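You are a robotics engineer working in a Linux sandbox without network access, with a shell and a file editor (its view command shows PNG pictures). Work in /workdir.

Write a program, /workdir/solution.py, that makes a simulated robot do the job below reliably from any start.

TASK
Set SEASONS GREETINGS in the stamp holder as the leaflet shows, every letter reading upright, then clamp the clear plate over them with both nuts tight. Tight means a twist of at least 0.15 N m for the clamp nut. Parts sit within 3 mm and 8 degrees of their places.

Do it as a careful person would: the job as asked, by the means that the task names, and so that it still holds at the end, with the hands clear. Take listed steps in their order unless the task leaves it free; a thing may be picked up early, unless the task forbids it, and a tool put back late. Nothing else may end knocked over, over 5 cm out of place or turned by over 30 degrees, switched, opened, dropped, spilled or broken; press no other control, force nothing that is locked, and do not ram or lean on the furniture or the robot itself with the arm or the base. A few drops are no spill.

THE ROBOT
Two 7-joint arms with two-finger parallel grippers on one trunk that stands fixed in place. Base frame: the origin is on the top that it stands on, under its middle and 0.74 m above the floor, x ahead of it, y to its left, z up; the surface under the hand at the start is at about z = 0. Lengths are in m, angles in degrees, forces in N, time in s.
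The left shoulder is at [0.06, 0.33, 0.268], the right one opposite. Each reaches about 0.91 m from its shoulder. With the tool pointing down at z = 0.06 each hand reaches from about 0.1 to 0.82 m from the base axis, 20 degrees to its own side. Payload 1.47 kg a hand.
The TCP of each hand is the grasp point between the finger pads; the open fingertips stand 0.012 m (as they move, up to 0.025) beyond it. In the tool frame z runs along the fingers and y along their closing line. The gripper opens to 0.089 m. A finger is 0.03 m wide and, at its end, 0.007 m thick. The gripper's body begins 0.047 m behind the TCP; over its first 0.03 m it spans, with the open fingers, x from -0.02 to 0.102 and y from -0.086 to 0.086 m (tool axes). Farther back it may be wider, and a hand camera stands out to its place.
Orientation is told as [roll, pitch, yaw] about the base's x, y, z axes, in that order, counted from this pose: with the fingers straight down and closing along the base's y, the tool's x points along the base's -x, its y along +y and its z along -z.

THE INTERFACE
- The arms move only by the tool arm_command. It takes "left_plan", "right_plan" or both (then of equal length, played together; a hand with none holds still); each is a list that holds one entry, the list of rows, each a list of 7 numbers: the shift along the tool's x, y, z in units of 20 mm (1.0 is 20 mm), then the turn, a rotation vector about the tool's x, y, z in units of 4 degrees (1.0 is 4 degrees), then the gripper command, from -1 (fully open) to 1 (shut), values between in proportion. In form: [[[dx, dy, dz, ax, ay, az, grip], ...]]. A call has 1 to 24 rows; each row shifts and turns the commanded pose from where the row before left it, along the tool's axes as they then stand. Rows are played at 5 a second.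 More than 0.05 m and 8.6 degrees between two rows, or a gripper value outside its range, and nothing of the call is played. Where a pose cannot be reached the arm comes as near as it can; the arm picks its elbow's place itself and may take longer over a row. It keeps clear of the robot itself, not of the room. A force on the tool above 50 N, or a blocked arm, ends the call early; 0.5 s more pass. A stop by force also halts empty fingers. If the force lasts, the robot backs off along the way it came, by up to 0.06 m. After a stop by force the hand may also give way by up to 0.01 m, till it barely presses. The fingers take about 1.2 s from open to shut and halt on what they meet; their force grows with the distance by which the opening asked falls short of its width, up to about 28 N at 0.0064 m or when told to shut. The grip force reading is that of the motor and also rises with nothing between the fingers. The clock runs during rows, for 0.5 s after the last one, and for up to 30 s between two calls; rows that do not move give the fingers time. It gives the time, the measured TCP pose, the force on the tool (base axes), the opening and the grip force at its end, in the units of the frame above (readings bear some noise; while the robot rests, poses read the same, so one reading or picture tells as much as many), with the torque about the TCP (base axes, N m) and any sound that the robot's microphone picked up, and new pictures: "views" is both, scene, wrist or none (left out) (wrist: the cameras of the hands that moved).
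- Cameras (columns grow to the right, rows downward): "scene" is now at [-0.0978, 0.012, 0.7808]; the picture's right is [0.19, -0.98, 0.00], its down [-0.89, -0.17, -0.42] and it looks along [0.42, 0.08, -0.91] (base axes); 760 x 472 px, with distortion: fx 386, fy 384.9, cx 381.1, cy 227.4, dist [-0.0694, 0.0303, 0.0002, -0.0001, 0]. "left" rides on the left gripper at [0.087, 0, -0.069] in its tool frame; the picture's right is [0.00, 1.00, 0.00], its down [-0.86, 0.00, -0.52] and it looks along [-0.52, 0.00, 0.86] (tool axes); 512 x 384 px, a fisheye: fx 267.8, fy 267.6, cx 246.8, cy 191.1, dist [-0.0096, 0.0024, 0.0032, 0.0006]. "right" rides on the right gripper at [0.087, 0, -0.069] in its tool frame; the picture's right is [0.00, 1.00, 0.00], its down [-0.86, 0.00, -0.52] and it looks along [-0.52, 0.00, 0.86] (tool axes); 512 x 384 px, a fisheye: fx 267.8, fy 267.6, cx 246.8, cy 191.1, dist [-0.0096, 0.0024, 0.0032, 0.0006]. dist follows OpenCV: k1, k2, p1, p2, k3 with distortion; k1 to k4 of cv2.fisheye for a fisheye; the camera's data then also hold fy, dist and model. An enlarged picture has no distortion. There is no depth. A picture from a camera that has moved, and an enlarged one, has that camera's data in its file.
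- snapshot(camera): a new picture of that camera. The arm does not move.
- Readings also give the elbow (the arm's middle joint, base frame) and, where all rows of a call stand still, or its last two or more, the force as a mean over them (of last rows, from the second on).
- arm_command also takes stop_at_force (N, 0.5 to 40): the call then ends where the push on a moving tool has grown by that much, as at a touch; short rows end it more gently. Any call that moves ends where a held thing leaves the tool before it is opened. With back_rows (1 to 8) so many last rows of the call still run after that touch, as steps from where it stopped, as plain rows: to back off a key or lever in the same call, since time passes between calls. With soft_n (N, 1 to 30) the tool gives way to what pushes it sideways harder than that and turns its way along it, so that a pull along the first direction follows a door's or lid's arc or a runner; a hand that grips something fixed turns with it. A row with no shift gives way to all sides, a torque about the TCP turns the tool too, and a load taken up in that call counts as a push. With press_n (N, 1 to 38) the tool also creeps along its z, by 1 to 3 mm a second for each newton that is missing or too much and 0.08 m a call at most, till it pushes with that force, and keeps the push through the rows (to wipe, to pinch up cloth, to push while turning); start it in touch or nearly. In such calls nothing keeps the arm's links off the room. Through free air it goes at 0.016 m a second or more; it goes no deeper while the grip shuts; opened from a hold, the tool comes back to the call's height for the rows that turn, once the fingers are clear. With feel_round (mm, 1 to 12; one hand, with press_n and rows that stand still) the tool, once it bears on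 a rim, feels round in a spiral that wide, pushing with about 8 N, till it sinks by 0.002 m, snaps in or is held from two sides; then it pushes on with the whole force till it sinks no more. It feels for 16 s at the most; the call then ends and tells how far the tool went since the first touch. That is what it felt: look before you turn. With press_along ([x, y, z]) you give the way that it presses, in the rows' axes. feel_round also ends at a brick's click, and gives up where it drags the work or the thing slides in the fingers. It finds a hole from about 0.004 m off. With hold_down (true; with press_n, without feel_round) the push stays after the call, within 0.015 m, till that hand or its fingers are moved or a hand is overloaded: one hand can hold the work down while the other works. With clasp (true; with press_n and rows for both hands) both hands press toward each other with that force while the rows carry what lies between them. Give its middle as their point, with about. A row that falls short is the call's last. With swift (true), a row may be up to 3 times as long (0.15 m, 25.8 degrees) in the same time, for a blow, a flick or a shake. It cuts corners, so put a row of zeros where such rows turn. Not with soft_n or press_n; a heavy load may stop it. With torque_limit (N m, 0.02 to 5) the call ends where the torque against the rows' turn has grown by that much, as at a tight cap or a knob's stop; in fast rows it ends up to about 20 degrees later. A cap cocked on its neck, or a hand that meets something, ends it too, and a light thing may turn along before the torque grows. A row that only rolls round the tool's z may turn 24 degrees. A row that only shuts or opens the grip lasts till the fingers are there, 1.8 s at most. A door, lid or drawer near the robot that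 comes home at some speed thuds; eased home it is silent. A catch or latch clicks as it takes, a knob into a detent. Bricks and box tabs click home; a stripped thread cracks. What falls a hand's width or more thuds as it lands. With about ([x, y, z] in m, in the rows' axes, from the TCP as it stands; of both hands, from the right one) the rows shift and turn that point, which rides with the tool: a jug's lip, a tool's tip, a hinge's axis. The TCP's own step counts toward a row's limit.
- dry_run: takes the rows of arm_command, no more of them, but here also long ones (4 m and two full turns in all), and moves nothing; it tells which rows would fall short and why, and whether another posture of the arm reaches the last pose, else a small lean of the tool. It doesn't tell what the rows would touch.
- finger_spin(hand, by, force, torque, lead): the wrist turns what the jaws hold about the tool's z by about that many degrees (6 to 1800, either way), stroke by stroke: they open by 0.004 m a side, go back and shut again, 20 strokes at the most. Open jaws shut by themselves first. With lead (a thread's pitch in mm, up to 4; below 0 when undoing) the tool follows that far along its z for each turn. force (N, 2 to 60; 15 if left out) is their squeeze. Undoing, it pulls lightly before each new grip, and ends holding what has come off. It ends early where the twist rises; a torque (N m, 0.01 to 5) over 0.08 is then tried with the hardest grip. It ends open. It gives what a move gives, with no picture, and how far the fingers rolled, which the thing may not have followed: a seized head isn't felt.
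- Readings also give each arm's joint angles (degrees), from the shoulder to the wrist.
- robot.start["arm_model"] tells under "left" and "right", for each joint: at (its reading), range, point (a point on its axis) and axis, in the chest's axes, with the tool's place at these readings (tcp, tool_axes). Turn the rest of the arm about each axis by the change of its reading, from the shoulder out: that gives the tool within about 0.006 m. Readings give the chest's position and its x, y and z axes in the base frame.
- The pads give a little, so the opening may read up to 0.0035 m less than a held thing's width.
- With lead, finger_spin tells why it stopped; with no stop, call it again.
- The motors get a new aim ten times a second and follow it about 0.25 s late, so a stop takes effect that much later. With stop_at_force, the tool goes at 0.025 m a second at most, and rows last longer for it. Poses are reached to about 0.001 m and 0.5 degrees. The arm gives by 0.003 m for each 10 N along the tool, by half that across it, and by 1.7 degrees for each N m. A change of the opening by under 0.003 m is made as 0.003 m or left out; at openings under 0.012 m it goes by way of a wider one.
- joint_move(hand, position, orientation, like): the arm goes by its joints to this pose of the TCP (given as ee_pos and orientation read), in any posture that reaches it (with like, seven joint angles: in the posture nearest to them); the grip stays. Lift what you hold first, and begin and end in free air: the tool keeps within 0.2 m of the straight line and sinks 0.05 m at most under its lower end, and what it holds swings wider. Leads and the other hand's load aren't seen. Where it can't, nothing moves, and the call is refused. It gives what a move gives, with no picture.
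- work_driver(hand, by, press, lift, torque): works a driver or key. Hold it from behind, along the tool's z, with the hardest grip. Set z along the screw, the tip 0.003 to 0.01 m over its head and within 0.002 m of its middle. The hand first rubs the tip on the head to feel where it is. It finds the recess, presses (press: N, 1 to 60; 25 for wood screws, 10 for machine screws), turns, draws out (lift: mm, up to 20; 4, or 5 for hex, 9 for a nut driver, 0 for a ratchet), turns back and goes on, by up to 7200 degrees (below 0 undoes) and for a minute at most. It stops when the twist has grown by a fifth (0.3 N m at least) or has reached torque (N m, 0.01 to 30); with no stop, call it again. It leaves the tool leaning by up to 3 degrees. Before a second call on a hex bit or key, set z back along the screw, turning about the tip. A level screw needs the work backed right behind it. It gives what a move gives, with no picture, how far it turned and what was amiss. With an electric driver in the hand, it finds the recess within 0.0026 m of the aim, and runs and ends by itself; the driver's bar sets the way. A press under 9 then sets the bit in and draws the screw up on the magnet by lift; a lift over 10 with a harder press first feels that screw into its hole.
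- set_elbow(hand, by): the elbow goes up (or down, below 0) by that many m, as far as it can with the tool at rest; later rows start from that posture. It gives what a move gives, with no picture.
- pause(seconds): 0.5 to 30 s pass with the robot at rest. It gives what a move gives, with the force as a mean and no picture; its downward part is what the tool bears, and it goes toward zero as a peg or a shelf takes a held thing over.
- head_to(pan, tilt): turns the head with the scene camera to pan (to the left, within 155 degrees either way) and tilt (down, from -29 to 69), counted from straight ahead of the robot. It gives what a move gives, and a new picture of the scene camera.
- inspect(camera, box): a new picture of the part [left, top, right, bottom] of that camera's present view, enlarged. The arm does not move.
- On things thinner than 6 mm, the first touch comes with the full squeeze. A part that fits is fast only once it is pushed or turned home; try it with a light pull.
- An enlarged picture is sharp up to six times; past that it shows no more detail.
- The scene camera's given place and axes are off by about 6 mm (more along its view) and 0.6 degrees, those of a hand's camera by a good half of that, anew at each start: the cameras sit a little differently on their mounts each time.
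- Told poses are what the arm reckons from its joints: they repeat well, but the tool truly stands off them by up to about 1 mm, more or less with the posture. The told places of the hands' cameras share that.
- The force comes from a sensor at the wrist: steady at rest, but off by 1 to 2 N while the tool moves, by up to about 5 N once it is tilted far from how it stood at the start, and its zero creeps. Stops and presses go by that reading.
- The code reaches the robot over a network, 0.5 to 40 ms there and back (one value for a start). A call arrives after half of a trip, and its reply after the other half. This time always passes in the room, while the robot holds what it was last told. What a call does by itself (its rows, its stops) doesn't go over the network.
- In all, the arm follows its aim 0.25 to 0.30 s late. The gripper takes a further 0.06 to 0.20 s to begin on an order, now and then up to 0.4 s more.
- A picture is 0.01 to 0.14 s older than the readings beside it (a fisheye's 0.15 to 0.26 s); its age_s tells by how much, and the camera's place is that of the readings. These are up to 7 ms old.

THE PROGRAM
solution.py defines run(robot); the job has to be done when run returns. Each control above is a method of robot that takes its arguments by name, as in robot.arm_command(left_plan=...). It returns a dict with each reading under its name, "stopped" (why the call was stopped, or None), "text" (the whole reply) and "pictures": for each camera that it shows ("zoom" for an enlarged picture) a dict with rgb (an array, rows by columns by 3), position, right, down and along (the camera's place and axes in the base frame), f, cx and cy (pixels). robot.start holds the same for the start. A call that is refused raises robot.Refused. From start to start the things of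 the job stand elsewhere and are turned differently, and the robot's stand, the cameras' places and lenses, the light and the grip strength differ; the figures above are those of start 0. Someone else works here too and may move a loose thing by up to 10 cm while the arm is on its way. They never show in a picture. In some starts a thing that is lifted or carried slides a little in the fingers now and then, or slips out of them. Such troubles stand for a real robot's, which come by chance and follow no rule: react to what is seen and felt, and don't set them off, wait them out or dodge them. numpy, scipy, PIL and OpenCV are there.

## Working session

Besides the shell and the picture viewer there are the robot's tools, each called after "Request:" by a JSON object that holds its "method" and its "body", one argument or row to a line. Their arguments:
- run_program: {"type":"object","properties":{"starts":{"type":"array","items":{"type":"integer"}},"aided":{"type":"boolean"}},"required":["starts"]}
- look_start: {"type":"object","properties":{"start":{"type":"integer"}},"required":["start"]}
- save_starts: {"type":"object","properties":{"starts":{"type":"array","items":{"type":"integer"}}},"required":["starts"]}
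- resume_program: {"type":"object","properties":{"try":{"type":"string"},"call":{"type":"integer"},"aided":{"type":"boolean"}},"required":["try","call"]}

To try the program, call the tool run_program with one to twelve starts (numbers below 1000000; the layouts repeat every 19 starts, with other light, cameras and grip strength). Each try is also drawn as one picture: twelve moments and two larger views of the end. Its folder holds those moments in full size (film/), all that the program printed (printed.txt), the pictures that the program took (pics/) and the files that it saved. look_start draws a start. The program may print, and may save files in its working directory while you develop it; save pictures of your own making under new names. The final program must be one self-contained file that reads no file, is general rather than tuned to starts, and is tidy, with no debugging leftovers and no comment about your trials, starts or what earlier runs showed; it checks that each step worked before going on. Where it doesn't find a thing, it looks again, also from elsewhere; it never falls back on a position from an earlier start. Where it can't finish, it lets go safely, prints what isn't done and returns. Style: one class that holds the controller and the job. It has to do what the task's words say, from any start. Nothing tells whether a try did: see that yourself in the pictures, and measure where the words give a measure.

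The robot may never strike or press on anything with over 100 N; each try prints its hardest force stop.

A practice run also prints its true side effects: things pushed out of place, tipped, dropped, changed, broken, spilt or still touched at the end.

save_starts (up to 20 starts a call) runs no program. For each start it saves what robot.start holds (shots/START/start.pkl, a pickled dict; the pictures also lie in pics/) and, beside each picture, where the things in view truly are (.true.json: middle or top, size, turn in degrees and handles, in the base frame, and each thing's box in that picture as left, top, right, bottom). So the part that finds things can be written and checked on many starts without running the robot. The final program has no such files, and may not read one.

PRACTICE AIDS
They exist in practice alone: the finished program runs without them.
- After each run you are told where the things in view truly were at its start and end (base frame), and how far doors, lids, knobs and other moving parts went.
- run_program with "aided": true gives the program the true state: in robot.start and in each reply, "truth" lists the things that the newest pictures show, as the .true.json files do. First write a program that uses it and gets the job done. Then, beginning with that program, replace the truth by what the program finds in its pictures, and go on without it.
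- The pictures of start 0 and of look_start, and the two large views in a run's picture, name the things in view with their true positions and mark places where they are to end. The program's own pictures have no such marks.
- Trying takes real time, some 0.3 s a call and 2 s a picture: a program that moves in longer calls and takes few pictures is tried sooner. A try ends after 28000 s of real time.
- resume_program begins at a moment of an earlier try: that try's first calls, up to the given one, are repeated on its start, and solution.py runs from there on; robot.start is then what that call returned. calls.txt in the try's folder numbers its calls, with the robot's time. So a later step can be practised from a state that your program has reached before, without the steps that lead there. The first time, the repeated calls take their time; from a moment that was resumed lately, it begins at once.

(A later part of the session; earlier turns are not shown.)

```bash
cd /workdir; ls; wc -l src/*.py; cat src/a_head.py src/b_geometry.py src/c_things.py
```

```text
dev
pics
runs
scratch
shots
solution.py
src
start0
   20 src/a_head.py
  196 src/b_geometry.py
  182 src/c_things.py
  159 src/d_pictures.py
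  244 src/d_search.py
  110 src/e_arm.py
  151 src/f_robot.py
  128 src/g_survey.py
  101 src/h_plan.py
  140 src/i_handle.py
 1431 total
"""Set SEASONS GREETINGS in the stamp holder and clamp the clear plate over the letters.

The head camera finds the holder and the loose parts.  Every part is then measured from close by
with a hand camera: before it is gripped, while it is held, and after it is let go.  A part that
can't go to its place as it lies is first set down upright on a free spot.

Lengths are in mm and angles in degrees.  A pose is a 4 x 4 matrix in the robot's base frame.
"""

import itertools
import math
from types import SimpleNamespace

import cv2
import numpy as np
from numpy.lib.stride_tricks import sliding_window_view
from scipy.optimize import least_squares
from scipy.spatial.transform import Rotation


# ------------------------------------------------------------------------------------ geometry

def frame(position=(0, 0, 0), turn=(0, 0, 0)):
    """A pose from a position and a rotation vector."""
    pose = np.eye(4)
    pose[:3, :3] = cv2.Rodrigues(np.radians(np.asarray(turn, float)))[0]
    pose[:3, 3] = position
    return pose


def inverse(pose):
    return np.linalg.inv(pose)


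def moved(pose, points):
    return np.asarray(points, float) @ pose[:3, :3].T + pose[:3, 3]


def placed(pose, position):
    """The pose's axes at another position."""
    result = pose.copy()
    result[..., :3, 3] = position
    return result


def raised(pose, height):
    return frame((0, 0, height)) @ pose


def unit(vectors):
    return vectors / (np.linalg.norm(vectors, axis=-1, keepdims=True) + 1e-12)


def rotation_vector(pose):
    return np.degrees(Rotation.from_matrix(pose[..., :3, :3]).as_rotvec())


def distance(first, second):
    return np.linalg.norm(first[..., :3, 3] - second[..., :3, 3], axis=-1)


def angle(first, second):
    """The angle between the axes of two poses."""
    cosine = (np.sum(first[..., :3, :3] * second[..., :3, :3], axis=(-2, -1)) - 1) / 2
    return np.degrees(np.arccos(np.clip(cosine, -1, 1)))


def tilt(pose):
    """The angle of a pose's z from straight up."""
    return np.degrees(np.arccos(np.clip(pose[..., 2, 2], -1, 1)))


def heading(pose):
    return math.degrees(math.atan2(pose[1, 0] - pose[0, 1], pose[0, 0] + pose[1, 1]))


def levelled(pose):
    return frame(pose[:3, 3], (0, 0, heading(pose)))


def between(first, second, share):
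    """The pose that lies this share of the straight way from first to second."""
    turned = first @ frame(turn=share * rotation_vector(inverse(first) @ second))
    return placed(turned, (1 - share) * first[:3, 3] + share * second[:3, 3])


def leanings(step, most):
    """Turns that lean z evenly to all sides, by up to that much."""
    turns = []
    for lean in np.arange(0, most + 1, step):
        count = max(1, round(360 * math.sin(math.radians(lean)) / step))
        turns += [frame(turn=(0, 0, way * 360 / count)) @ frame(turn=(lean, 0, 0))
                  for way in range(count)]
    return turns


def boxes(*ranges):
    """Solids from their x, y and z ranges, each as the map that takes the cube from -1 to 1 to it."""
    low, high = np.asarray(ranges, float).reshape(-1, 3, 2).transpose(2, 0, 1)
    return np.array([frame((a + b) / 2) @ np.diag([*np.abs(b - a) / 2, 1])
                     for a, b in zip(low, high)])


def grown(solids, margin):
    result = solids.copy()
    result[..., :3, :3] *= 1 + margin / np.linalg.norm(solids[..., :3, :3], axis=-2, keepdims=True)
    return result


def gaps(first, second):
    """How far pairs of boxes are apart along their best separating axis; below 0 they overlap."""
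    edges = np.concatenate([first[:, :3, :3], second[:, :3, :3]], axis=2)
    ways = unit(edges.transpose(0, 2, 1))
    crossed = np.cross(ways[:, :3, None], ways[:, None, 3:]).reshape(-1, 9, 3)
    axes = np.concatenate([ways, unit(crossed + 1e-6 * ways[:, :1])], axis=1)
    apart = np.abs(axes @ (first - second)[:, :3, 3:])[..., 0]
    return (apart - np.abs(axes @ edges).sum(axis=2)).max(axis=1)


def clearance(groups, fixed, most):
    """For each group of boxes, its least gap to the fixed boxes, counted up to a limit."""
    halves = np.linalg.norm(fixed[:, :3, :3], axis=1)
    radii = np.linalg.norm(groups[..., :3, :3], axis=(-2, -1))
    result = np.full(len(groups), float(most))
    for solid, half in zip(fixed, halves):
        outside = np.abs((groups[..., :3, 3] - solid[:3, 3]) @ (solid[:3, :3] / half)) - half
        group, member = np.nonzero(np.linalg.norm(np.maximum(outside, 0), axis=2) - radii < most)
        if len(group):
            near = groups[group, member]
            np.minimum.at(result, group, gaps(near, np.broadcast_to(solid, near.shape)))
    return result


def hidden(points, eye, solids):
    """Which of the points does one of the boxes hide from the eye?"""
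    if not len(solids):
        return np.zeros(len(points), bool)
    to_cube = inverse(solids)
    start = to_cube[:, :3, :3] @ points.T + to_cube[:, :3, 3:]
    ray = to_cube[:, :3, :3] @ (eye - points).T + 1e-12
    near, far = (-1 - start) / ray, (1 - start) / ray
    enters, leaves = np.minimum(near, far).max(axis=1), np.maximum(near, far).min(axis=1)
    return ((enters < leaves) & (leaves > 0) & (enters < 1)).any(axis=0)


# -------------------------------------------------------------------------------------- shapes
# A shape is a table of edge samples and the boxes that may hide them.  Each row holds a point, the
# edge's direction, the normals of the two faces that meet there, the radius that it is rounded
# by, and 1 if it shows only as an outline.

def edge_rows(start, end, spacing, first=(0, 0, 1), second=(0, 0, 1), radius=0.0, smooth=0):
    start, end = np.asarray(start, float), np.asarray(end, float)
    count = max(1, round(np.linalg.norm(end - start) / spacing))
    shares = (np.arange(count)[:, None] + 1.0) / (count + 1)
    rest = [*unit(end - start), *first, *second, radius, smooth]
    return np.hstack([start + shares * (end - start), np.tile(rest, (count, 1))])


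def loop_edges(corners, height, spacing):
    """A closed line that is drawn on a level face."""
    corners = [(x, y, height) for x, y in corners]
    return np.vstack([edge_rows(a, b, spacing) for a, b in zip(corners, corners[1:] + corners[:1])])


def square_edges(x, y, half_x, half_y, height, spacing):
    corners = [(x + i * half_x, y + j * half_y) for i, j in ((-1, -1), (1, -1), (1, 1), (-1, 1))]
    return loop_edges(corners, height, spacing)


def box_edges(solid, spacing, radius=0.0, smooth=0):
    inner = np.diag(solid)[:3] - radius
    axes, rows = np.eye(3), []
    for along, i, j in itertools.product(range(3), (-1, 1), (-1, 1)):
        first, second = i * axes[(along + 1) % 3], j * axes[(along + 2) % 3]
        centre, reach = solid[:3, 3] + (first + second) * inner, axes[along] * inner
        rows.append(edge_rows(centre - reach, centre + reach, spacing, first, second, radius, smooth))
    return np.vstack(rows)


def ring_edges(centre, radius, count, facing=1, rim=False):
    """A circle on a face that looks up (1) or down (-1); a rim also borders a cylinder's side."""
    rows = []
    for turn in np.arange(count) * 2 * np.pi / count:
        out = np.array([math.cos(turn), math.sin(turn), 0])
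        rows.append([*(centre + radius * out), -out[1], out[0], 0, 0, 0, facing,
                     *(out if rim else (0, 0, facing)), 0, 0])
    return np.array(rows)


def side_edges(foot, radius, height, spacing, count=36):
    """The outline of an upright cylinder."""
    step, rows = np.pi / count, []
    for turn in np.arange(count) * 2 * step:
        first, out, second = (np.array([math.cos(t), math.sin(t), 0])
                              for t in (turn - step, turn, turn + step))
        start = np.asarray(foot) + radius * out
        rows.append(edge_rows(start, start + (0, 0, height), spacing, first, second, smooth=1))
    return np.vstack(rows)


def seen_edges(shape, pose, eye):
    """The points and directions, in the shape's frame, of the edges that show from an eye."""
    edges, solids = shape
    eye = (eye - pose[:3, 3]) @ pose[:3, :3]
    sight = unit(eye - edges[:, :3])
    first, second = (np.sum(edges[:, k:k + 3] * sight, axis=1) > 0 for k in (6, 9))
    shown = (first != second) | (first & (edges[:, 13] == 0))
    edges, sight, outline = edges[shown], sight[shown], (first != second)[shown]
    corner = unit(edges[:, 6:9] + edges[:, 9:12])
    across = unit(np.cross(edges[:, 3:6], sight))
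    across *= np.sign(np.sum(across * corner, axis=1))[:, None]
    points = edges[:, :3] + edges[:, 12:13] * np.where(outline[:, None], across, corner)
    shown = ~hidden(points, eye, solids)
    return points[shown], edges[shown, 3:6]


# ---------------------------------------------------------------------------------- the things

# The letters' outlines in tenths of a mm, to the right and up from the middle of a peg's face.
OUTLINES = {
    "A": "-13,51 -49,-51 -29,-51 -19,-25 19,-25 29,-51 49,-51 13,51; 0,35 14,-9 -14,-9",
    "E": "-40,51 -40,-51 43,-51 43,-35 -19,-35 -19,-8 36,-8 36,8 -19,8 -19,35 40,35 40,51",
    "G": "20,51 -7,53 -22,48 -39,36 -49,10 -49,-9 -38,-36 -20,-50 -3,-53 21,-52 51,-35 51,2 7,2 "
         "7,-13 32,-13 32,-29 9,-37 -7,-36 -25,-19 -28,-5 -27,13 -14,32 11,36 30,21 49,27 37,44",
    "I": "-11,51 -11,-51 11,-51 11,51",
    "N": "-43,51 -43,-51 -24,-51 -24,27 18,-51 43,-51 43,51 24,51 24,-27 -18,51",
    "O": "0,53 -22,49 -41,35 -51,10 -51,-10 -41,-35 -22,-49 0,-53 22,-49 41,-35 51,-10 51,10 41,35 "
         "22,49; -9,36 9,36 25,23 30,0 25,-23 9,-36 -9,-36 -25,-23 -30,0 -25,23",
    "R": "-44,51 -44,-51 -23,-51 -23,-12 3,-12 27,-51 50,-51 23,-8 35,-2 44,12 44,29 33,46 17,51; "
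         "-23,35 8,35 22,28 23,14 10,4 -23,4",
    "S": "-24,49 -40,34 -41,20 -33,4 -23,-1 18,-12 23,-20 22,-30 13,-36 -7,-37 -18,-33 -26,-23 "
         "-45,-26 -33,-46 -13,-53 12,-53 33,-46 43,-29 43,-15 39,-6 24,5 -15,16 -20,21 -20,29 "
         "-11,37 4,38 16,33 21,24 40,27 34,43 15,52 -7,53",
    "T": "-43,51 -43,35 -11,35 -11,-51 11,-51 11,35 43,35 43,51",
}
GLYPHS = {letter: [np.array([pair.split(",") for pair in loop.split()], float)[:, ::-1] * (0.1012, -0.1012)
                   for loop in text.split(";")] for letter, text in OUTLINES.items()}

# The jig's frame lies on the table under the holder's middle, with x away from the robot.
MAT_TOP, RACK_TOP, HOLDER_TOP = 10.0, 27.0, 32.0
PEG_SEAT, PLATE_SEAT, NUT_SEAT = 40.0, 53.0, 61.0
SOCKETS = [(letter, x, 10 * (len(word) - 1) - 20 * index)
           for word, x in (("SEASONS", 21), ("GREETINGS", -21)) for index, letter in enumerate(word)]
STUDS, STUD_TOP = (110, -110), 62.0
PLATE_REST = (-110, 0, 22)
RACK_HOLES = [(x, side * y) for x in (-45, 10, 65) for y in (177, 225, 273) for side in (1, -1)][:-2]
JIG_SOLIDS = boxes(
    (-700, 400, -700, 900, -50, 0),                                         # table
    (-160, 120, -320, 320, 0, MAT_TOP),                                     # mat
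    (-42, 42, -129, 129, 0, HOLDER_TOP),                                    # holder
    *[(-3, 3, y - 3, y + 3, 0, STUD_TOP) for y in STUDS],
    *[(-58, 78, side * 161, side * 288, 0, RACK_TOP) for side in (1, -1)],  # racks
    *[(-136, -84, side * 75, side * 83, 0, 17) for side in (1, -1)])        # rails
ROOM_SOLIDS = boxes(
    (350, 400, -700, 900, 0, 1200),                                         # back wall
    (-700, 400, -640, -590, 0, 1200),                                       # right wall
    (30, 350, 500, 900, 0, 120))                                            # tub
HOLDER_SHAPE = (np.vstack([square_edges(x, y, 5.75, 5.75, HOLDER_TOP - 0.9, 4) for _, x, y in SOCKETS]
                          + [square_edges(0, 0, 37, 124, HOLDER_TOP, 6)]), ())

# The leaflet's frame lies in the middle of its lower edge, with z out of the page and x up it.
LEAFLET_LEAN = frame(turn=(0, -58, 0))
LEAFLET_SOLIDS = boxes((-30, 300, -215, 215, -170, 0))
LEAFLET_SHAPE = (square_edges(150, 0, 150, 214, 0, 8), ())

# A peg's frame lies in the middle of its head, with z out of the letter and x up the letter.
# A nut's frame lies in the middle of its knurl, with z away from its collar.
# The plate's frame lies in the middle of its upper face.
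PEG_SOLIDS = boxes((-8.1, 8.1, -8.1, 8.1, -7.8, 8.1), (-5.55, 5.55, -5.55, 5.55, -26.3, -7),
                   (-5, 5, -5, 5, -27, -26))
PEG_SHAPE = (np.vstack([box_edges(PEG_SOLIDS[0], 2, 0.6), box_edges(PEG_SOLIDS[1], 2, 0.3)]),
             grown(PEG_SOLIDS[:2], -0.35))
LETTER_SHAPES = {letter: (np.vstack([PEG_SHAPE[0]] + [loop_edges(loop, 8.1, 1.5) for loop in loops]),
                          PEG_SHAPE[1]) for letter, loops in GLYPHS.items()}
NUT_SOLIDS = boxes((-12.4, 12.4, -5, 5, -5, 5), (-5, 5, -12.4, 12.4, -5, 5), (-9.5, 9.5, -9.5, 9.5, -5, 5),
                   (-6.5, 6.5, -6.5, 6.5, -8, -5))
NUT_SHAPE = (np.vstack([ring_edges((0, 0, 5), 11.8, 36, 1, True), ring_edges((0, 0, 5), 3.3, 14),
                        ring_edges((0, 0, -5), 11.8, 36, -1, True), ring_edges((0, 0, -8), 3.3, 14, -1),
                        ring_edges((0, 0, -8), 8, 24, -1, True), side_edges((0, 0, -4), 12.3, 8, 2)]),
             np.array([frame(turn=(0, 0, way)) @ boxes((-10.5, 10.5, -4.3, 4.3, -4.6, 4.6))[0] for way in (0, 45, 90, 135)]))
PLATE_SOLIDS = boxes((-8.85, 8.85, -54.9, 54.9, 0.2, 21.6), (-31, 31, -124, 124, -5, 0))
PLATE_SHAPE = (np.vstack([box_edges(PLATE_SOLIDS[0], 3, 2.5, smooth=1), square_edges(0, 0, 30.7, 124.2, -0.5, 8)]
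                         + [ring_edges((0, y, -0.5), 3.8, 24) for y in STUDS]), grown(PLATE_SOLIDS[:1], -1.2))


# ------------------------------------------------------------------------------------ the grip

HANDS = ("left", "right")
FINGERTIP, FINGER_HALF, WIDEST = 24.5, 15.0, 89.0
TOOL_DOWN = frame(turn=(0, 180, 0))
HAND_CAMERA = frame((87, 0, -69), (0, -31.2, 0)) @ frame(turn=(0, 0, 90))
PARKED = {"left": frame((300, 380, 440), (0, 0, 180)) @ TOOL_DOWN,
          "right": frame((300, -350, 440), (0, 0, 180)) @ TOOL_DOWN}
STILL = (0, 0, 0, 0, 0, 0)
PLAY = 10           # how much wider than a part the fingers open
STANDOFF = 45       # how far the hand stays back to look at a part
TRUNK_SOLIDS = boxes((-58, 58, -58, 58, 0, 65), (-95, 78, -32, 32, 0, 115), (-95, 20, -40, 40, 0, 800),
                     *[(60 - half, 60 + half, y - half, y + half, low, top) for y in (330, -330)
                       for half, low, top in ((66, 0, 20), (52, 0, 110), (95, 110, 350))])


def gripper_solids(width, play=0):
    """The fingers as they open by the play, their links, the body and the camera, in the tool's frame."""
    inner = (width + play) / 2
    fingers = [(-half, half, side * width / 2, side * (inner + thickness), back, front) for side in (1, -1)
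               for half, thickness, back, front in ((15.5, 7, -16, FINGERTIP), (12, 13, -30, 17))]
    return boxes(*fingers, (-15, 15, -inner - 56, inner + 56, -75, -20), (-26, 26, -58, 58, -80, -44),
                 (-43, 43, -58, 58, -190, -75), (-62, -30, -30, 30, -126, -78),
                 (30, 114, -20, 20, -190, -62))


def grip_table(faces, leans, shifts, depths):
    """Ways to hold a part: the tool's pose on it, its width, and how well the pads cover it.

    Each face pair is told by a pose between them with y across, its distance, and its half sizes.
    """
    rows = []
    ticks = np.array([(x, 0, z) for x in np.linspace(-0.9, 0.9, 7) for z in np.linspace(-0.9, 0.9, 7)])
    for family, ((middle, width, half), lean) in enumerate(itertools.product(faces, leans)):
        turn = frame(turn=(0, lean, 0)) @ TOOL_DOWN
        face = moved(inverse(turn), ticks * half)
        for shift, depth in itertools.product(shifts, depths):
            covered = np.mean((np.abs(face[:, 0] - shift) < FINGER_HALF - 1) & (face[:, 2] < depth - 0.5))
            if covered > 0.3:
                rows.append((middle @ turn @ frame((shift, 0, depth - FINGERTIP)), width,
                             covered - 0.01 * abs(shift) - 0.015 * max(depth - 4, 0), family))
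    return SimpleNamespace(**dict(zip(("poses", "widths", "holds", "families"), map(np.array, zip(*rows)))))


ALL_ROUND = np.arange(-180, 180, 7.5)
HEAD_FACES = [(frame(turn=(0, 0, way)), 16.0, (8, 0, 8)) for way in (0, 90, 180, 270)]
END_FACES = [(frame((0, 0, -9.5), (way, 0, 0)), 35.0, (5, 0, 5)) for way in (90, -90)]
PEG_SPOTS = (-12, -9, -6, 0, 6, 9, 12), (0.5, 2, 4, 6, 9)
NUT_FACES = [(frame(turn=(0, 0, way)), 24.5, (5, 0, 5)) for way in range(0, 360, 15)]
PLATE_FACES = [(frame(turn=(0, 0, way)) @ frame((0, 0, 11)), 18.0, (14, 0, 10)) for way in (90, 270)]

# What is known of each kind of part:
#   foot        the height of its frame when it stands upright
#   entry       how far it sinks into its place
#   marks       points that a close picture of it has to show
#   inside      points that have its own colour from any side
#   seats       where the jig may hold it
#   lookout     where, counted from over its place, it is best seen in the fingers
#   grips       all ways to hold it; fine_grips are those that are good for setting it in its place
KINDS = {
    "peg": SimpleNamespace(
        solids=PEG_SOLIDS, shape=PEG_SHAPE, foot=27.0, entry=HOLDER_TOP + 27 - PEG_SEAT, marks=[(0, 0, -9)],
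        inside=np.array([(x, y, z) for x in (-3, 3) for y in (-3, 3) for z in (-4, -9, -14, -18, -22)]),
        seats=[(x, y, PEG_SEAT) for _, x, y in SOCKETS] + [(x, y, 41) for x, y in RACK_HOLES], lookout=(0, 0, 0),
        grips=grip_table(HEAD_FACES + END_FACES, ALL_ROUND, *PEG_SPOTS),
        fine_grips=grip_table(HEAD_FACES, (-15, -7.5, 0, 7.5, 15), *PEG_SPOTS)),
    "nut": SimpleNamespace(
        solids=NUT_SOLIDS, shape=NUT_SHAPE, foot=8.0, entry=STUD_TOP + 8 - NUT_SEAT, marks=[(0, 0, 0)],
        inside=ring_edges((0, 0, 0), 9, 20)[:, :3], seats=[(0, y, NUT_SEAT) for y in STUDS], lookout=(0, 0, 0),
        grips=grip_table(NUT_FACES, ALL_ROUND, (-11, -8, 0, 8, 11), (1, 3, 5.5)),
        fine_grips=grip_table(NUT_FACES, (0,), (0,), (3, 5.5))),
    "plate": SimpleNamespace(
        solids=PLATE_SOLIDS, shape=PLATE_SHAPE, foot=5.0, entry=STUD_TOP + 5 - PLATE_SEAT,
        marks=[(0, 90, 0), (0, -90, 0)], inside=np.array([(x, y, 12) for x in (-4, 4) for y in range(-48, 49, 6)]),
        seats=[(0, 0, PLATE_SEAT)], lookout=(-70, 0, 0),
        grips=grip_table(PLATE_FACES, ALL_ROUND[18:31], (0,), (0, 3, 6.5)),
        fine_grips=grip_table([(pose @ frame((-15, 0, 0)), *rest) for pose, *rest in PLATE_FACES],
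                              (0, 7.5, 15), (0,), (3, 6.5))),
}


def new_part(kind, pose, letter=None):
    return SimpleNamespace(kind=kind, pose=pose, letter=letter, fixed=False)


def solids_of(part):
    return part.pose @ KINDS[part.kind].solids


def corners_of(solids):
    cube = np.array([(*corner, 1) for corner in itertools.product((-1, 1), repeat=3)])
    return (cube @ solids.transpose(0, 2, 1))[..., :3]


# Where the parts belong in the jig's frame, in the leaflet's order.
PLACES = ([new_part("peg", frame((x, y, PEG_SEAT)), letter) for letter, x, y in SOCKETS]
          + [new_part("plate", frame((0, 0, PLATE_SEAT)))]
          + [new_part("nut", frame((0, y, NUT_SEAT))) for y in STUDS])


def right_turns(place):
    """The turns about z that leave a part looking the same."""
    if place.kind == "nut":
        return range(0, 360, 15)
    return (0, 180) if place.letter in (None, "I", "N", "O") else (0,)


def floor_under(jig, point):
    """The height of the table, mat, holder or rack under a point."""
    inside = np.abs(inverse(jig @ JIG_SOLIDS) @ np.append(point, 1))[:, :2].max(axis=1) < 1
    return max((JIG_SOLIDS[:, 2, 2] + JIG_SOLIDS[:, 2, 3])[inside], default=0.0)
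```

```bash
cd /workdir; cat src/f_robot.py src/g_survey.py
```

```text
# ------------------------------------------------------------------------------------- the job

class Mishap(Exception):
    """A step did not work out."""


class NoWay(Mishap):
    """A hand can't get to a pose."""


class StampJob:
    """Drives the robot and does the job."""

    def __init__(self, robot):
        self.robot = robot
        self.reading = dict(robot.start)
        self.lenses = robot.start["pictures"]
        self.arms = {hand: arm_geometry(robot.start["arm_model"][hand], robot.start) for hand in HANDS}
        self.aims = {hand: self.tool(hand) for hand in HANDS}
        self.openings = {hand: self.width(hand) for hand in HANDS}
        self.mounts = dict.fromkeys(self.lenses, np.eye(4))
        self.jig = self.leaflet = None
        self.parts = []
        self.held = None
        self.failed_grips = []
        self.doubted_points = []

    # ---- readings

    def call(self, control, **arguments):
        try:
            reply = getattr(self.robot, control)(**arguments)
        except self.robot.Refused as refusal:
            raise Mishap(f"{control} was refused: {refusal}") from None
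        self.reading.update(reply)
        return reply

    def tool(self, hand):
        pose = frame(np.multiply(self.reading[hand + "_ee_pos"], 1000))
        pose[:3, :3] = Rotation.from_euler("xyz", self.reading[hand + "_orientation"], degrees=True).as_matrix()
        return pose @ TOOL_DOWN

    def joints(self, hand):
        return np.array(self.reading[hand + "_joint angles"])

    def width(self, hand):
        return 1000 * self.reading[hand + "_gripper_width"]

    # ---- what is in the way

    def furniture(self):
        if self.leaflet is None:
            return np.vstack([TRUNK_SOLIDS, JIG_SOLIDS[:1]])
        return np.vstack([TRUNK_SOLIDS, self.jig @ JIG_SOLIDS, self.jig @ ROOM_SOLIDS, self.leaflet @ LEAFLET_SOLIDS])

    def obstacles(self, apart_from=None):
        return np.vstack([self.furniture()] + [solids_of(part) for part in self.parts if part is not apart_from])

    def carried(self, hand):
        """The gripper and what it holds, in the tool's frame."""
        solids = gripper_solids(self.width(hand))
        if self.held is not None and self.held.hand == hand:
            solids = np.vstack([solids, inverse(self.held.grip) @ KINDS[self.held.part.kind].solids])
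        return solids

    # ---- moves

    def play(self, hand, rows, **options):
        """Play rows of shifts and turns; tells whether they ran to their end."""
        grip = float(np.clip(1 - 2 * self.openings[hand] / WIDEST, -1, 1))
        rows = [[*(np.asarray(row, float) / (20, 20, 20, 4, 4, 4)).tolist(), grip] for row in rows]
        return all(not self.call("arm_command", **{hand + "_plan": [rows[start:start + 24]]}, **options)["stopped"]
                   for start in range(0, len(rows), 24))

    def glide(self, hand, target, step=15, **options):
        """Go straight to a pose and come to rest; tells whether the way was free."""
        way = inverse(placed(self.tool(hand), self.aims[hand][:3, 3])) @ target
        count = max(1, math.ceil(np.linalg.norm(way[:3, 3]) / step), math.ceil(angle(way, np.eye(4)) / 5))
        turn = rotation_vector(way) / count
        rows = [np.r_[way[:3, 3] @ frame(turn=done * turn)[:3, :3] / count, turn] for done in range(count)]
        free = self.play(hand, rows + [STILL], **options)
        self.aims[hand] = target if free and distance(self.tool(hand), target) < 1.5 else self.tool(hand)
        return free

    def set_fingers(self, hand, opening):
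        self.openings[hand] = opening
        self.play(hand, [STILL])

    def swing(self, hand, pose, like):
        """Go to a pose by the joints; tells whether the robot took the order."""
        orientation = Rotation.from_matrix((pose @ TOOL_DOWN)[:3, :3]).as_euler("xyz", degrees=True)
        try:
            stopped = self.call("joint_move", hand=hand, position=(pose[:3, 3] / 1000).tolist(),
                                orientation=orientation.tolist(), like=like.tolist())["stopped"]
        except Mishap:
            return False
        self.aims[hand] = self.tool(hand) if stopped else pose
        if stopped:
            raise Mishap(f"the {hand} hand was stopped on its way")
        return True

    def travel(self, hand, target):
        """Go to a pose on the first of several routes that is free."""
        arm, other = self.arms[hand], other_hand(hand)
        obstacles = np.vstack([self.obstacles(self.held and self.held.part),
                               arm_solids(self.arms[other], self.joints(other)[None], self.carried(other))[0]])
        refusals = 0
        for margin, route in itertools.product((32, 14), routes(self.tool(hand), target, PARKED[hand])):
            angles, slack = solve(arm, np.array(route))
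            stops = [self.joints(hand), *angles]
            if slack.min() > 0 and path_is_free(arm, stops, self.carried(hand), obstacles, margin):
                if all(self.swing(hand, pose, like) for pose, like in zip(route, angles)):
                    return
                refusals += 1
                if refusals == 5:
                    break
        raise NoWay(f"the {hand} hand has no free way")

    def park(self, hand):
        if distance(self.tool(hand), PARKED[hand]) > 10 or angle(self.tool(hand), PARKED[hand]) > 10:
            self.travel(hand, PARKED[hand])

    def reach(self, hand, target, descent=0):
        """Bring one hand to rest at a pose, at last straight down by the descent, with the other one out of its way."""
        self.park(other_hand(hand))
        if distance(self.tool(hand), target) > 10 or angle(self.tool(hand), target) > 10:
            self.travel(hand, raised(target, descent))
        if not self.glide(hand, target):
            raise Mishap(f"the {hand} hand was stopped on its way")

    # ---- pictures

    def look(self, camera, points, half, apart_from=None):
        """An enlarged view that shows this much to each side of a point, or of several."""
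        lens = self.lenses[camera]
        pose = (self.tool(camera) @ HAND_CAMERA if camera in HANDS else camera_pose(lens)) @ self.mounts[camera]
        sides = np.array([(1, 0, 0), (-1, 0, 0), (0, 1, 0), (0, -1, 0)]) * (1, 1 if camera in HANDS else 0.62, 0)
        local = (moved(inverse(pose), points).reshape(-1, 1, 3) + half * sides).reshape(-1, 3)
        off_axis = np.hypot(local[:, 0], local[:, 1]) + 1e-9
        spread = np.arctan2(off_axis, local[:, 2]) / off_axis if camera in HANDS else 1 / local[:, 2]
        pixels = local[:, :2] * spread[:, None] * lens["f"] + (lens["cx"], lens["cy"])
        size = np.array(lens["rgb"].shape[1::-1])
        box = np.r_[np.clip(pixels.min(axis=0), 0, size - 30), np.clip(pixels.max(axis=0), 30, size)]
        picture = self.call("inspect", camera=camera, box=np.round(box).astype(int).tolist())["pictures"]["zoom"]
        blockers = [self.tool(camera) @ grown(gripper_solids(self.width(camera))[:4], 0.3)] if camera in HANDS else []
        if self.leaflet is not None:
            blockers += [grown(self.jig @ JIG_SOLIDS[[1, 2, 5, 6]], -3), grown(self.leaflet @ LEAFLET_SOLIDS, -3)]
            blockers += [solids_of(part) for part in self.parts if part.kind == "peg" and part is not apart_from]
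        return SimpleNamespace(image=picture["rgb"].astype(np.float32), pose=pose,
                               f=picture["f"], centre=np.array([picture["cx"], picture["cy"]]),
                               blockers=np.vstack([np.zeros((0, 4, 4))] + blockers))

    # ---- getting to know the table

    def prepare(self):
        """Find the holder and the leaflet, and use the holder to calibrate the cameras."""
        for hand in HANDS:
            self.park(hand)
        for pan, down in ((0, 62), (15, 55), (-15, 55), (0, 69)):
            self.lenses = {**self.lenses, **self.call("head_to", pan=pan, tilt=down)["pictures"]}
            wide = self.look("scene", np.array([370, 0, 0]), 400)
            seen = find_holder(wide, brown_bars(wide, HOLDER_TOP, 248))
            if seen is not None:
                break
        else:
            raise Mishap("the holder is not in sight")
        self.jig = levelled(placed(seen, along_sight(wide, seen[:3, 3], 0)))
        self.note_leaflet(wide)
        self.jig = between(*(self.calibrate_hand(hand) for hand in HANDS), 0.5)
        self.park_both()
        view = self.look("scene", moved(self.jig, (0, 0, HOLDER_TOP)), 190)
        seen = find_holder(view, [self.jig])
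        if seen is None:
            raise Mishap("the head camera has lost the holder")
        mount, _ = calibrate([view], HOLDER_SHAPE, [seen], self.jig, (5, 5, 8, 0.6, 0.6, 0.6), (0.01,) * 6)
        self.mounts["scene"] = self.mounts["scene"] @ mount
        self.note_leaflet(self.look("scene", np.array([370, 0, 0]), 400))

    def park_both(self):
        for hand in sorted(HANDS, key=lambda hand: self.tool(hand)[2, 3]):
            self.park(hand)

    def note_leaflet(self, view):
        view.blockers = view.blockers[:0]
        self.leaflet = find_leaflet(view, self.jig)
        if self.leaflet is None:
            raise Mishap("the leaflet is not in sight")

    def calibrate_hand(self, hand):
        """Find how a hand's camera sits on it; gives the jig's pose as that hand sees it."""
        self.set_fingers(hand, 16 + PLAY)
        views, seen = [], []
        for yaw, shift in itertools.product((90, -90), (-70, 20)):
            self.reach(hand, self.jig @ frame((0, 0, 170), (0, 0, yaw)) @ TOOL_DOWN @ frame((shift, 0, 0)))
            views.append(self.look(hand, moved(self.jig, (0, 0, HOLDER_TOP)), 125))
            seen.append(find_holder(views[-1], [self.jig]))
        if any(pose is None for pose in seen):
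            raise Mishap(f"the {hand} camera does not show the holder")
        mount, jig = calibrate(views, HOLDER_SHAPE, seen, self.jig, (5, 5, 5, 0.6, 0.6, 0.6), (9, 9, 0.01, 0.01, 0.01, 3))
        self.mounts[hand] = self.mounts[hand] @ mount
        return jig

    def missing(self, kind):
        return sum(place.kind == kind for place in PLACES) - sum(part.kind == kind for part in self.parts)

    def occupant(self, place, slack=1.0):
        """The part that sits in a place the right way, or None."""
        goal = self.jig @ place.pose
        turns = (0, 180) if place.letter == "S" else right_turns(place)
        for part in self.parts:
            if ((part.kind, part.letter) == (place.kind, place.letter) and distance(part.pose, goal) < 2.5 * slack
                    and min(angle(part.pose, pose) for pose in turned_about(goal, turns)) < 8 * slack):
                return part
        return None

    def note(self, view, part):
        """Add a part that a view shows, unless it is known already."""
        part.pose = rested(view, self.jig, part, 60)
        rivals = [other for other in self.parts if other.kind == part.kind]
        if self.missing(part.kind) and all(distance(part.pose, other.pose) > 11 for other in rivals):
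            self.parts.append(part)

    def doubt(self, pose):
        return 0.1 * sum(np.linalg.norm(pose[:2, 3] - point[:2]) < 20 for point in self.doubted_points)

    def note_parts(self, views):
        """Add the parts that these views show clearly; gives the likely ones that they show less well."""
        found = [(support - self.doubt(part.pose), view, part) for view in views
                 for finder in (find_standing_pegs, find_nuts, find_plates) for support, part in finder(view)]
        for support, view, part in sorted(found, key=lambda entry: -entry[0]):
            if support > 0.5:
                self.note(view, part)
        tried, corners = [], None
        while self.missing("peg") and len(tried) < 14:
            if corners is None:
                known = [solids_of(part)[:1 if part.kind == "plate" else 3] for part in self.parts]
                known = grown(np.vstack(known + [self.jig @ JIG_SOLIDS[[7, 8]]]), 1)
                corners = sorted(((strength, index, point, rest) for index, rest in
                                  enumerate(without(view, known) for view in views)
                                  for strength, point in wooden_corners(rest)), key=lambda entry: entry[0])
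            if not corners:
                break
            _, index, point, rest = corners.pop()
            if not any(index == other and np.linalg.norm(point - spot) < 8 for other, spot in tried):
                tried.append((index, point))
                pose, support = find_fallen_peg(rest, point)
                found.append((support - self.doubt(pose), rest, new_part("peg", pose)))
                if found[-1][0] > 0.72:
                    self.note(*found[-1][1:])
                    corners = None
        return found

    def batches_of_views(self):
        """Views of the mat, then of the table round it, then from the hands into the head's blind spots."""
        for xs, ys in (((130, 315, 500), (-320, 0, 320)), ((-40, 680), (-320, 0, 320)), ((130, 315, 500), (-570, 600))):
            yield [self.look("scene", np.array([x, y, MAT_TOP]), 190) for x in xs for y in ys]
        for hand, side in zip(HANDS, (1, -1)):
            views = []
            for x, y, yaw in ((230, 60, 180), (290, 230, 180), (300, 380, 180), (420, 270, 0), (420, 90, 0)):
                tool = frame((x, side * y, 210), (0, 0, yaw + side * 20)) @ TOOL_DOWN
                try:
                    self.reach(hand, tool)
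                except Mishap:
                    continue
                views.append(self.look(hand, moved(tool, (-60, 0, 190)), 130))
            yield views

    def survey(self):
        """Find the loose parts, looking farther afield while some are missing."""
        self.parts = [part for part in self.parts if part.fixed]
        self.park_both()
        found = []
        for views in self.batches_of_views():
            found += self.note_parts(views)
            if not any(map(self.missing, KINDS)):
                return
        for support, view, part in sorted(found, key=lambda entry: -entry[0]):
            if support > 0.35:
                self.note(view, part)
```

```bash
cd /workdir; cat src/h_plan.py src/i_handle.py
```

```text
    # ---- planning

    def free_spots(self, part, shunned):
        """Some roomy spots on the mat, well apart from one another and from the shunned boxes."""
        spots = np.array([self.jig @ frame((x, y, MAT_TOP)) for x in range(-135, 100, 10) for y in range(-295, 296, 10)])
        standing = (spots @ boxes((-8, 8, -8, 8, 0, 35)))[:, None]
        obstacles = self.obstacles(part)
        room = clearance(standing, obstacles[corners_of(obstacles)[..., 2].max(axis=1) > MAT_TOP + 1], 32)
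        nearest = np.min([np.linalg.norm(spots[:, :2, 3] - arm.points[0, :2], axis=1) for arm in self.arms.values()], axis=0)
        merit = room - 0.01 * distance(spots, part.pose) - 0.3 * np.maximum(280 - nearest, 0)
        merit[(room < 14) | (clearance(standing, shunned, 60) < 60)] = -np.inf
        chosen = []
        while len(chosen) < 8 and np.isfinite(merit.max()):
            chosen.append(spots[np.argmax(merit)])
            merit[distance(spots, chosen[-1]) < 70] = -np.inf
        return chosen

    def plan(self, part, goals, table):
        """The best hand, grip and goal to take a part to one of some poses, or None."""
        if not goals:
            return None
        obstacles, goals = self.obstacles(part), np.array(goals)
        picks = part.pose @ table.poses
        put_leans = np.degrees(np.arccos(np.clip(-goals[:, 2, :3] @ table.poses[:, :3, 2].T, -1, 1))).min(axis=0)
        grips = np.flatnonzero((tilt(picks) > 110) & (put_leans < 70))
        merit = table.holds[grips] + grip_merit(picks[grips], table.widths[grips], obstacles)
        merit += 0.2 * np.any([angle(picks[grips], self.tool(hand)) < 12 for hand in HANDS], axis=0)
        chosen = varied_best(merit - 0.03 * np.sqrt(put_leans[grips]), table.families[grips], 9000 // len(goals))
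        grips, merit = np.repeat(grips[chosen], len(goals)), np.repeat(merit[chosen], len(goals))
        goals = np.tile(goals, (len(chosen), 1, 1))
        puts = goals @ table.poses[grips]
        merit += grip_merit(puts, table.widths[grips], obstacles)
        best, found = -np.inf, None
        order = np.argsort(-merit)[:np.isfinite(merit).sum()]
        for start in range(0, len(order), 250):
            batch = order[start:start + 250]
            for hand in HANDS:
                total = merit[batch] + self.arm_merit(hand, picks[grips[batch]], puts[batch], obstacles)
                if total.max() > best:
                    best, index = total.max(), batch[np.argmax(total)]
                    found = SimpleNamespace(part=part, hand=hand, grip=table.poses[grips[index]],
                                            width=table.widths[grips[index]], goal=goals[index], place=None)
            if found is not None:
                break
        return found

    def arm_merit(self, hand, picks, puts, obstacles):
        """How well an arm gets to these pairs of tool poses."""
        arm, other = self.arms[hand], self.arms[other_hand(hand)]
        parked = arm_solids(other, solve(other, PARKED[other_hand(hand)][None])[0], gripper_solids(40))[0]
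        back = frame((0, 0, -STANDOFF))
        angles, slack = solve(arm, np.vstack([picks @ back, picks, raised(puts, 60), puts]))
        room = clearance(arm_solids(arm, angles, gripper_solids(0)[-3:]), np.vstack([obstacles, parked]), 5)
        angles, slack, room = angles.reshape(4, -1, 7), slack.reshape(4, -1).min(axis=0), room.reshape(4, -1).min(axis=0)
        turns = np.abs(np.diff([np.tile(self.joints(hand), (len(picks), 1)), *angles], axis=0)).max(axis=2)
        stretch = np.maximum(np.linalg.norm(picks[:, :2, 3] - arm.points[0, :2], axis=1) - 500, 0)
        merit = 0.005 * np.minimum(slack, 25) - 0.0005 * turns.sum(axis=0) - 0.002 * stretch
        for failed in (pose for name, pose in self.failed_grips if name == hand):
            merit -= 0.3 * ((distance(picks, failed) < 25) & (angle(picks, failed) < 20))
        return np.where((slack > 5) & (room > 3) & (turns[1] < 40) & (turns[3] < 40), merit, -np.inf)

    def plan_aside(self, part, shunned=np.zeros((0, 4, 4))):
        """A plan that sets a part down on a free spot: upright if it can be done, else on its side."""
        kind = KINDS[part.kind]
        if part.kind == "plate":
            rails = self.jig @ frame(PLATE_REST)
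            free = clearance(raised(rails, 3) @ kind.solids[None], self.obstacles(part), 2)[0] > 1
            return self.plan(part, turned_about(rails, (0, 180)) if free else [], kind.grips)
        spots = [pose for spot in self.free_spots(part, shunned) for pose in turned_about(spot, range(0, 360, 30))]
        sides = (turned_about(frame((9, 0, 8), (0, 90, 0)), range(0, 360, 90)) if part.kind == "peg"
                 else turned_about(frame((0, 0, 12.3), (0, 90, 0)), range(0, 360, 15)))
        return (self.plan(part, [raised(spot, kind.foot) for spot in spots], kind.grips)
                or self.plan(part, [spot @ side for spot in spots[:len(spots) * 4 // len(sides)] for side in sides], kind.grips))

    def plan_for(self, place):
        """The next move that brings a fitting part nearer to a place."""
        goals = turned_about(self.jig @ place.pose, right_turns(place))
        loose = [part for part in self.parts if not part.fixed]
        fitting = [part for part in loose if part.kind == place.kind and part.letter in (place.letter, None)]
        fitting.sort(key=lambda part: (part.letter is None, tilt(part.pose) > 8, min(
            distance(part.pose, self.tool(hand)) for hand in HANDS)))
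        needed = goals[0] @ KINDS[place.kind].solids
        for part in loose:
            if part.kind != "plate" and clearance(solids_of(part)[None], needed, 2)[0] < 2:
                return self.plan_aside(part, needed)
        for part in fitting:
            plan = self.plan(part, goals, KINDS[part.kind].fine_grips)
            if plan is not None:
                plan.place = place
            if plan := plan or self.plan_aside(part):
                return plan
        for part in fitting:
            needed = solids_of(part)
            if part.kind == "plate":
                needed = np.vstack([needed, self.jig @ frame(PLATE_REST) @ PLATE_SOLIDS])
            rooms = clearance(np.array([solids_of(other)[:2] for other in loose]), needed, 45)
            for room, other in sorted(zip(rooms, loose), key=lambda entry: entry[0]):
                if other is not part and room < 45 and (plan := self.plan_aside(other, needed)):
                    return plan
        return None

    # ---- handling parts

    def measure(self, hand, part):
        """Look at a part from close by and correct what is known of it."""
        kind = KINDS[part.kind]
        marks = moved(part.pose, kind.marks)
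        middle = marks.mean(axis=0)
        view = self.look(hand, marks, 40, part)
        shape = LETTER_SHAPES.get(part.letter, kind.shape)
        turns = (0, -2, 2) if part.kind == "plate" else (0, -8, 8)
        pose, support = locate(view, shape, turned_about(part.pose, turns), 12, (4, 4, 3, 6, 6, 6), part.kind, count=3)
        if part.kind == "nut":
            pose, support = find_nut(view, middle)
        elif part.kind == "peg" and support < 0.65:
            pose, support = max((pose, support), find_fallen_peg(view, middle), key=lambda fit: fit[1])
        if support < 0.5:
            self.doubted_points.append(middle)
            raise Mishap(f"a {part.kind} is not where it was seen")
        part.pose = pose
        if tilt(pose) < 5 and part.kind != "plate":
            part.pose = levelled(pose)
            if part.kind == "peg":
                part.letter, part.pose, _ = read_letter(view, raised(part.pose, 8), LETTERS_SQUARE, 4)
        if part.kind != "plate":
            part.pose = rested(view, self.jig, part, 2.5)
        if tilt(part.pose) < 0.5:
            part.pose, _ = fit_shape(view, LETTER_SHAPES.get(part.letter, kind.shape), part.pose, (0.8, 0.6),
                                     (1, 1, 0.4, 0.1, 0.1, 3))

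    def pick(self, plan):
        hand, part = plan.hand, plan.part
        target = part.pose @ plan.grip
        self.failed_grips.append((hand, target))
        if not (self.glide(hand, target @ frame((0, 0, -22)))
                and self.glide(hand, target, step=4, stop_at_force=5)):
            raise Mishap(f"the fingers met something on their way to a {part.kind}")
        self.held = SimpleNamespace(hand=hand, part=part, grip=inverse(part.pose) @ self.tool(hand), width=plan.width)
        self.set_fingers(hand, 0)
        self.check_hold()
        self.failed_grips.pop()
        self.glide(hand, raised(self.tool(hand), 70))
        self.check_hold()

    def check_hold(self):
        if not -4.5 < self.width(self.held.hand) - self.held.width < 2:
            raise Mishap(f"the {self.held.part.kind} is not between the fingers")

    def holder_shape(self):
        """The holder's edges with those of the letters that are set."""
        heads = [square_edges(*place.pose[:2, 3], 7.6, 7.6, PEG_SEAT + 7.9, 4) for place in PLACES[:len(SOCKETS)]
                 if self.occupant(place) is not None]
        studs = [side_edges((0, y, PLATE_SEAT + 1), 3, STUD_TOP - PLATE_SEAT - 2, 1) for y in STUDS]
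        return np.vstack([HOLDER_SHAPE[0], *heads, *studs]), ()

    def sight_held(self, goal, in_holder):
        """Measure how the held part sits in the fingers; gives the goal as the same picture shows it."""
        hand, part = self.held.hand, self.held.part
        kind, tool = KINDS[part.kind], self.tool(hand)
        expected = tool @ inverse(self.held.grip)
        view = self.look(hand, np.vstack([moved(expected, kind.marks), moved(goal, kind.marks)]), 40, part)
        poses = [placed(frame(turn=turn * tool[:3, 1]) @ expected, expected[:3, 3]) for turn in range(-30, 31, 6)]
        shape = LETTER_SHAPES.get(part.letter, kind.shape)
        pose, support = fit_shape(view, shape, expected, (1.5, 1, 0.7, 0.5), (0.4, 0.5, 0.5, 0.6, 2, 0.6), axes=tool)
        if support < 0.7 or distance(pose, expected) > 1.2:
            for sigmas in ((0.5, 0.5, 5, 0.6, 3, 0.6), (4, 0.5, 5, 0.6, 15, 0.6)):
                again = locate(view, shape, poses, 10, sigmas, part.kind, anchor=expected, axes=tool)
                if again[1] > support + 0.04:
                    pose, support = again
        if support < 0.35:
            raise Mishap(f"the {part.kind} can't be made out in the fingers")
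        self.held.grip = inverse(pose) @ tool
        if not in_holder:
            return goal
        view.blockers = np.vstack([view.blockers, grown(pose @ kind.solids[:1 if part.kind == "plate" else 3], 0.5)])
        jig, support = fit_shape(view, self.holder_shape(), self.jig, (2.5, 1.8, 1.2, 0.8, 0.6), (2, 2, 0.6, 0.05, 0.05, 0.3))
        if support < 0.1:
            raise Mishap("the holder can't be made out")
        return jig @ inverse(self.jig) @ goal

    def put(self, plan):
        hand, part = plan.hand, plan.part
        entry = KINDS[part.kind].entry if plan.place else 0
        aside = frame(self.jig[:3, :3] @ KINDS[part.kind].lookout)
        for _ in range(3):
            self.reach(hand, aside @ raised(plan.goal, entry + 20) @ self.held.grip, 30)
            self.check_hold()
            before = self.held.grip
            goal = self.sight_held(plan.goal, plan.place is not None)
            if distance(before, self.held.grip) < 2.5 and angle(before, self.held.grip) < 4:
                break
        if part.kind == "plate":
            self.glide(hand, raised(goal, entry + 20) @ self.held.grip)
        self.glide(hand, raised(goal, entry + 4) @ self.held.grip)
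        self.glide(hand, raised(goal, -1.5) @ self.held.grip, step=2, stop_at_force=7 if plan.place else 4)
        part.pose = self.tool(hand) @ inverse(self.held.grip)
        if plan.place and part.pose[2, 3] - goal[2, 3] > entry - 5:
            self.play(hand, [STILL] * 3, press_n=10, feel_round=3)
            self.aims[hand] = self.tool(hand)
            part.pose = self.tool(hand) @ inverse(self.held.grip)
        if plan.place and part.pose[2, 3] - goal[2, 3] > entry - 5:
            raise Mishap(f"the {part.kind} does not go in")
        self.let_go()
        part.pose = goal
        self.measure(hand, part)

    def let_go(self):
        hand, width = self.held.hand, self.held.width
        self.held = None
        self.set_fingers(hand, width + PLAY)
        self.glide(hand, self.tool(hand) @ frame((0, 0, -STANDOFF)))

    def fill(self, place):
        """Bring a fitting part into a place, by as many moves as it takes."""
        measured = None
        for _ in range(30):
            part = self.occupant(place)
            if part is not None:
                part.fixed = True
                return
            plan = self.plan_for(place)
            if plan is None:
                raise Mishap(f"no {place.letter or place.kind} can be taken")
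            lookout = plan.part.pose @ plan.grip @ frame((0, 0, -STANDOFF))
            tool = self.tool(plan.hand)
            if abs(self.openings[plan.hand] - plan.width - PLAY) > 1:
                self.set_fingers(plan.hand, plan.width + PLAY)
            if plan.part is measured and distance(tool, lookout) < 20 and angle(tool, lookout) < 20:
                measured = None
                self.pick(plan)
                self.put(plan)
            else:
                try:
                    self.reach(plan.hand, lookout)
                except NoWay:
                    self.failed_grips.append((plan.hand, plan.part.pose @ plan.grip))
                    continue
                self.measure(plan.hand, plan.part)
                measured = plan.part
        raise Mishap(f"no {place.letter or place.kind} came into its place")
```

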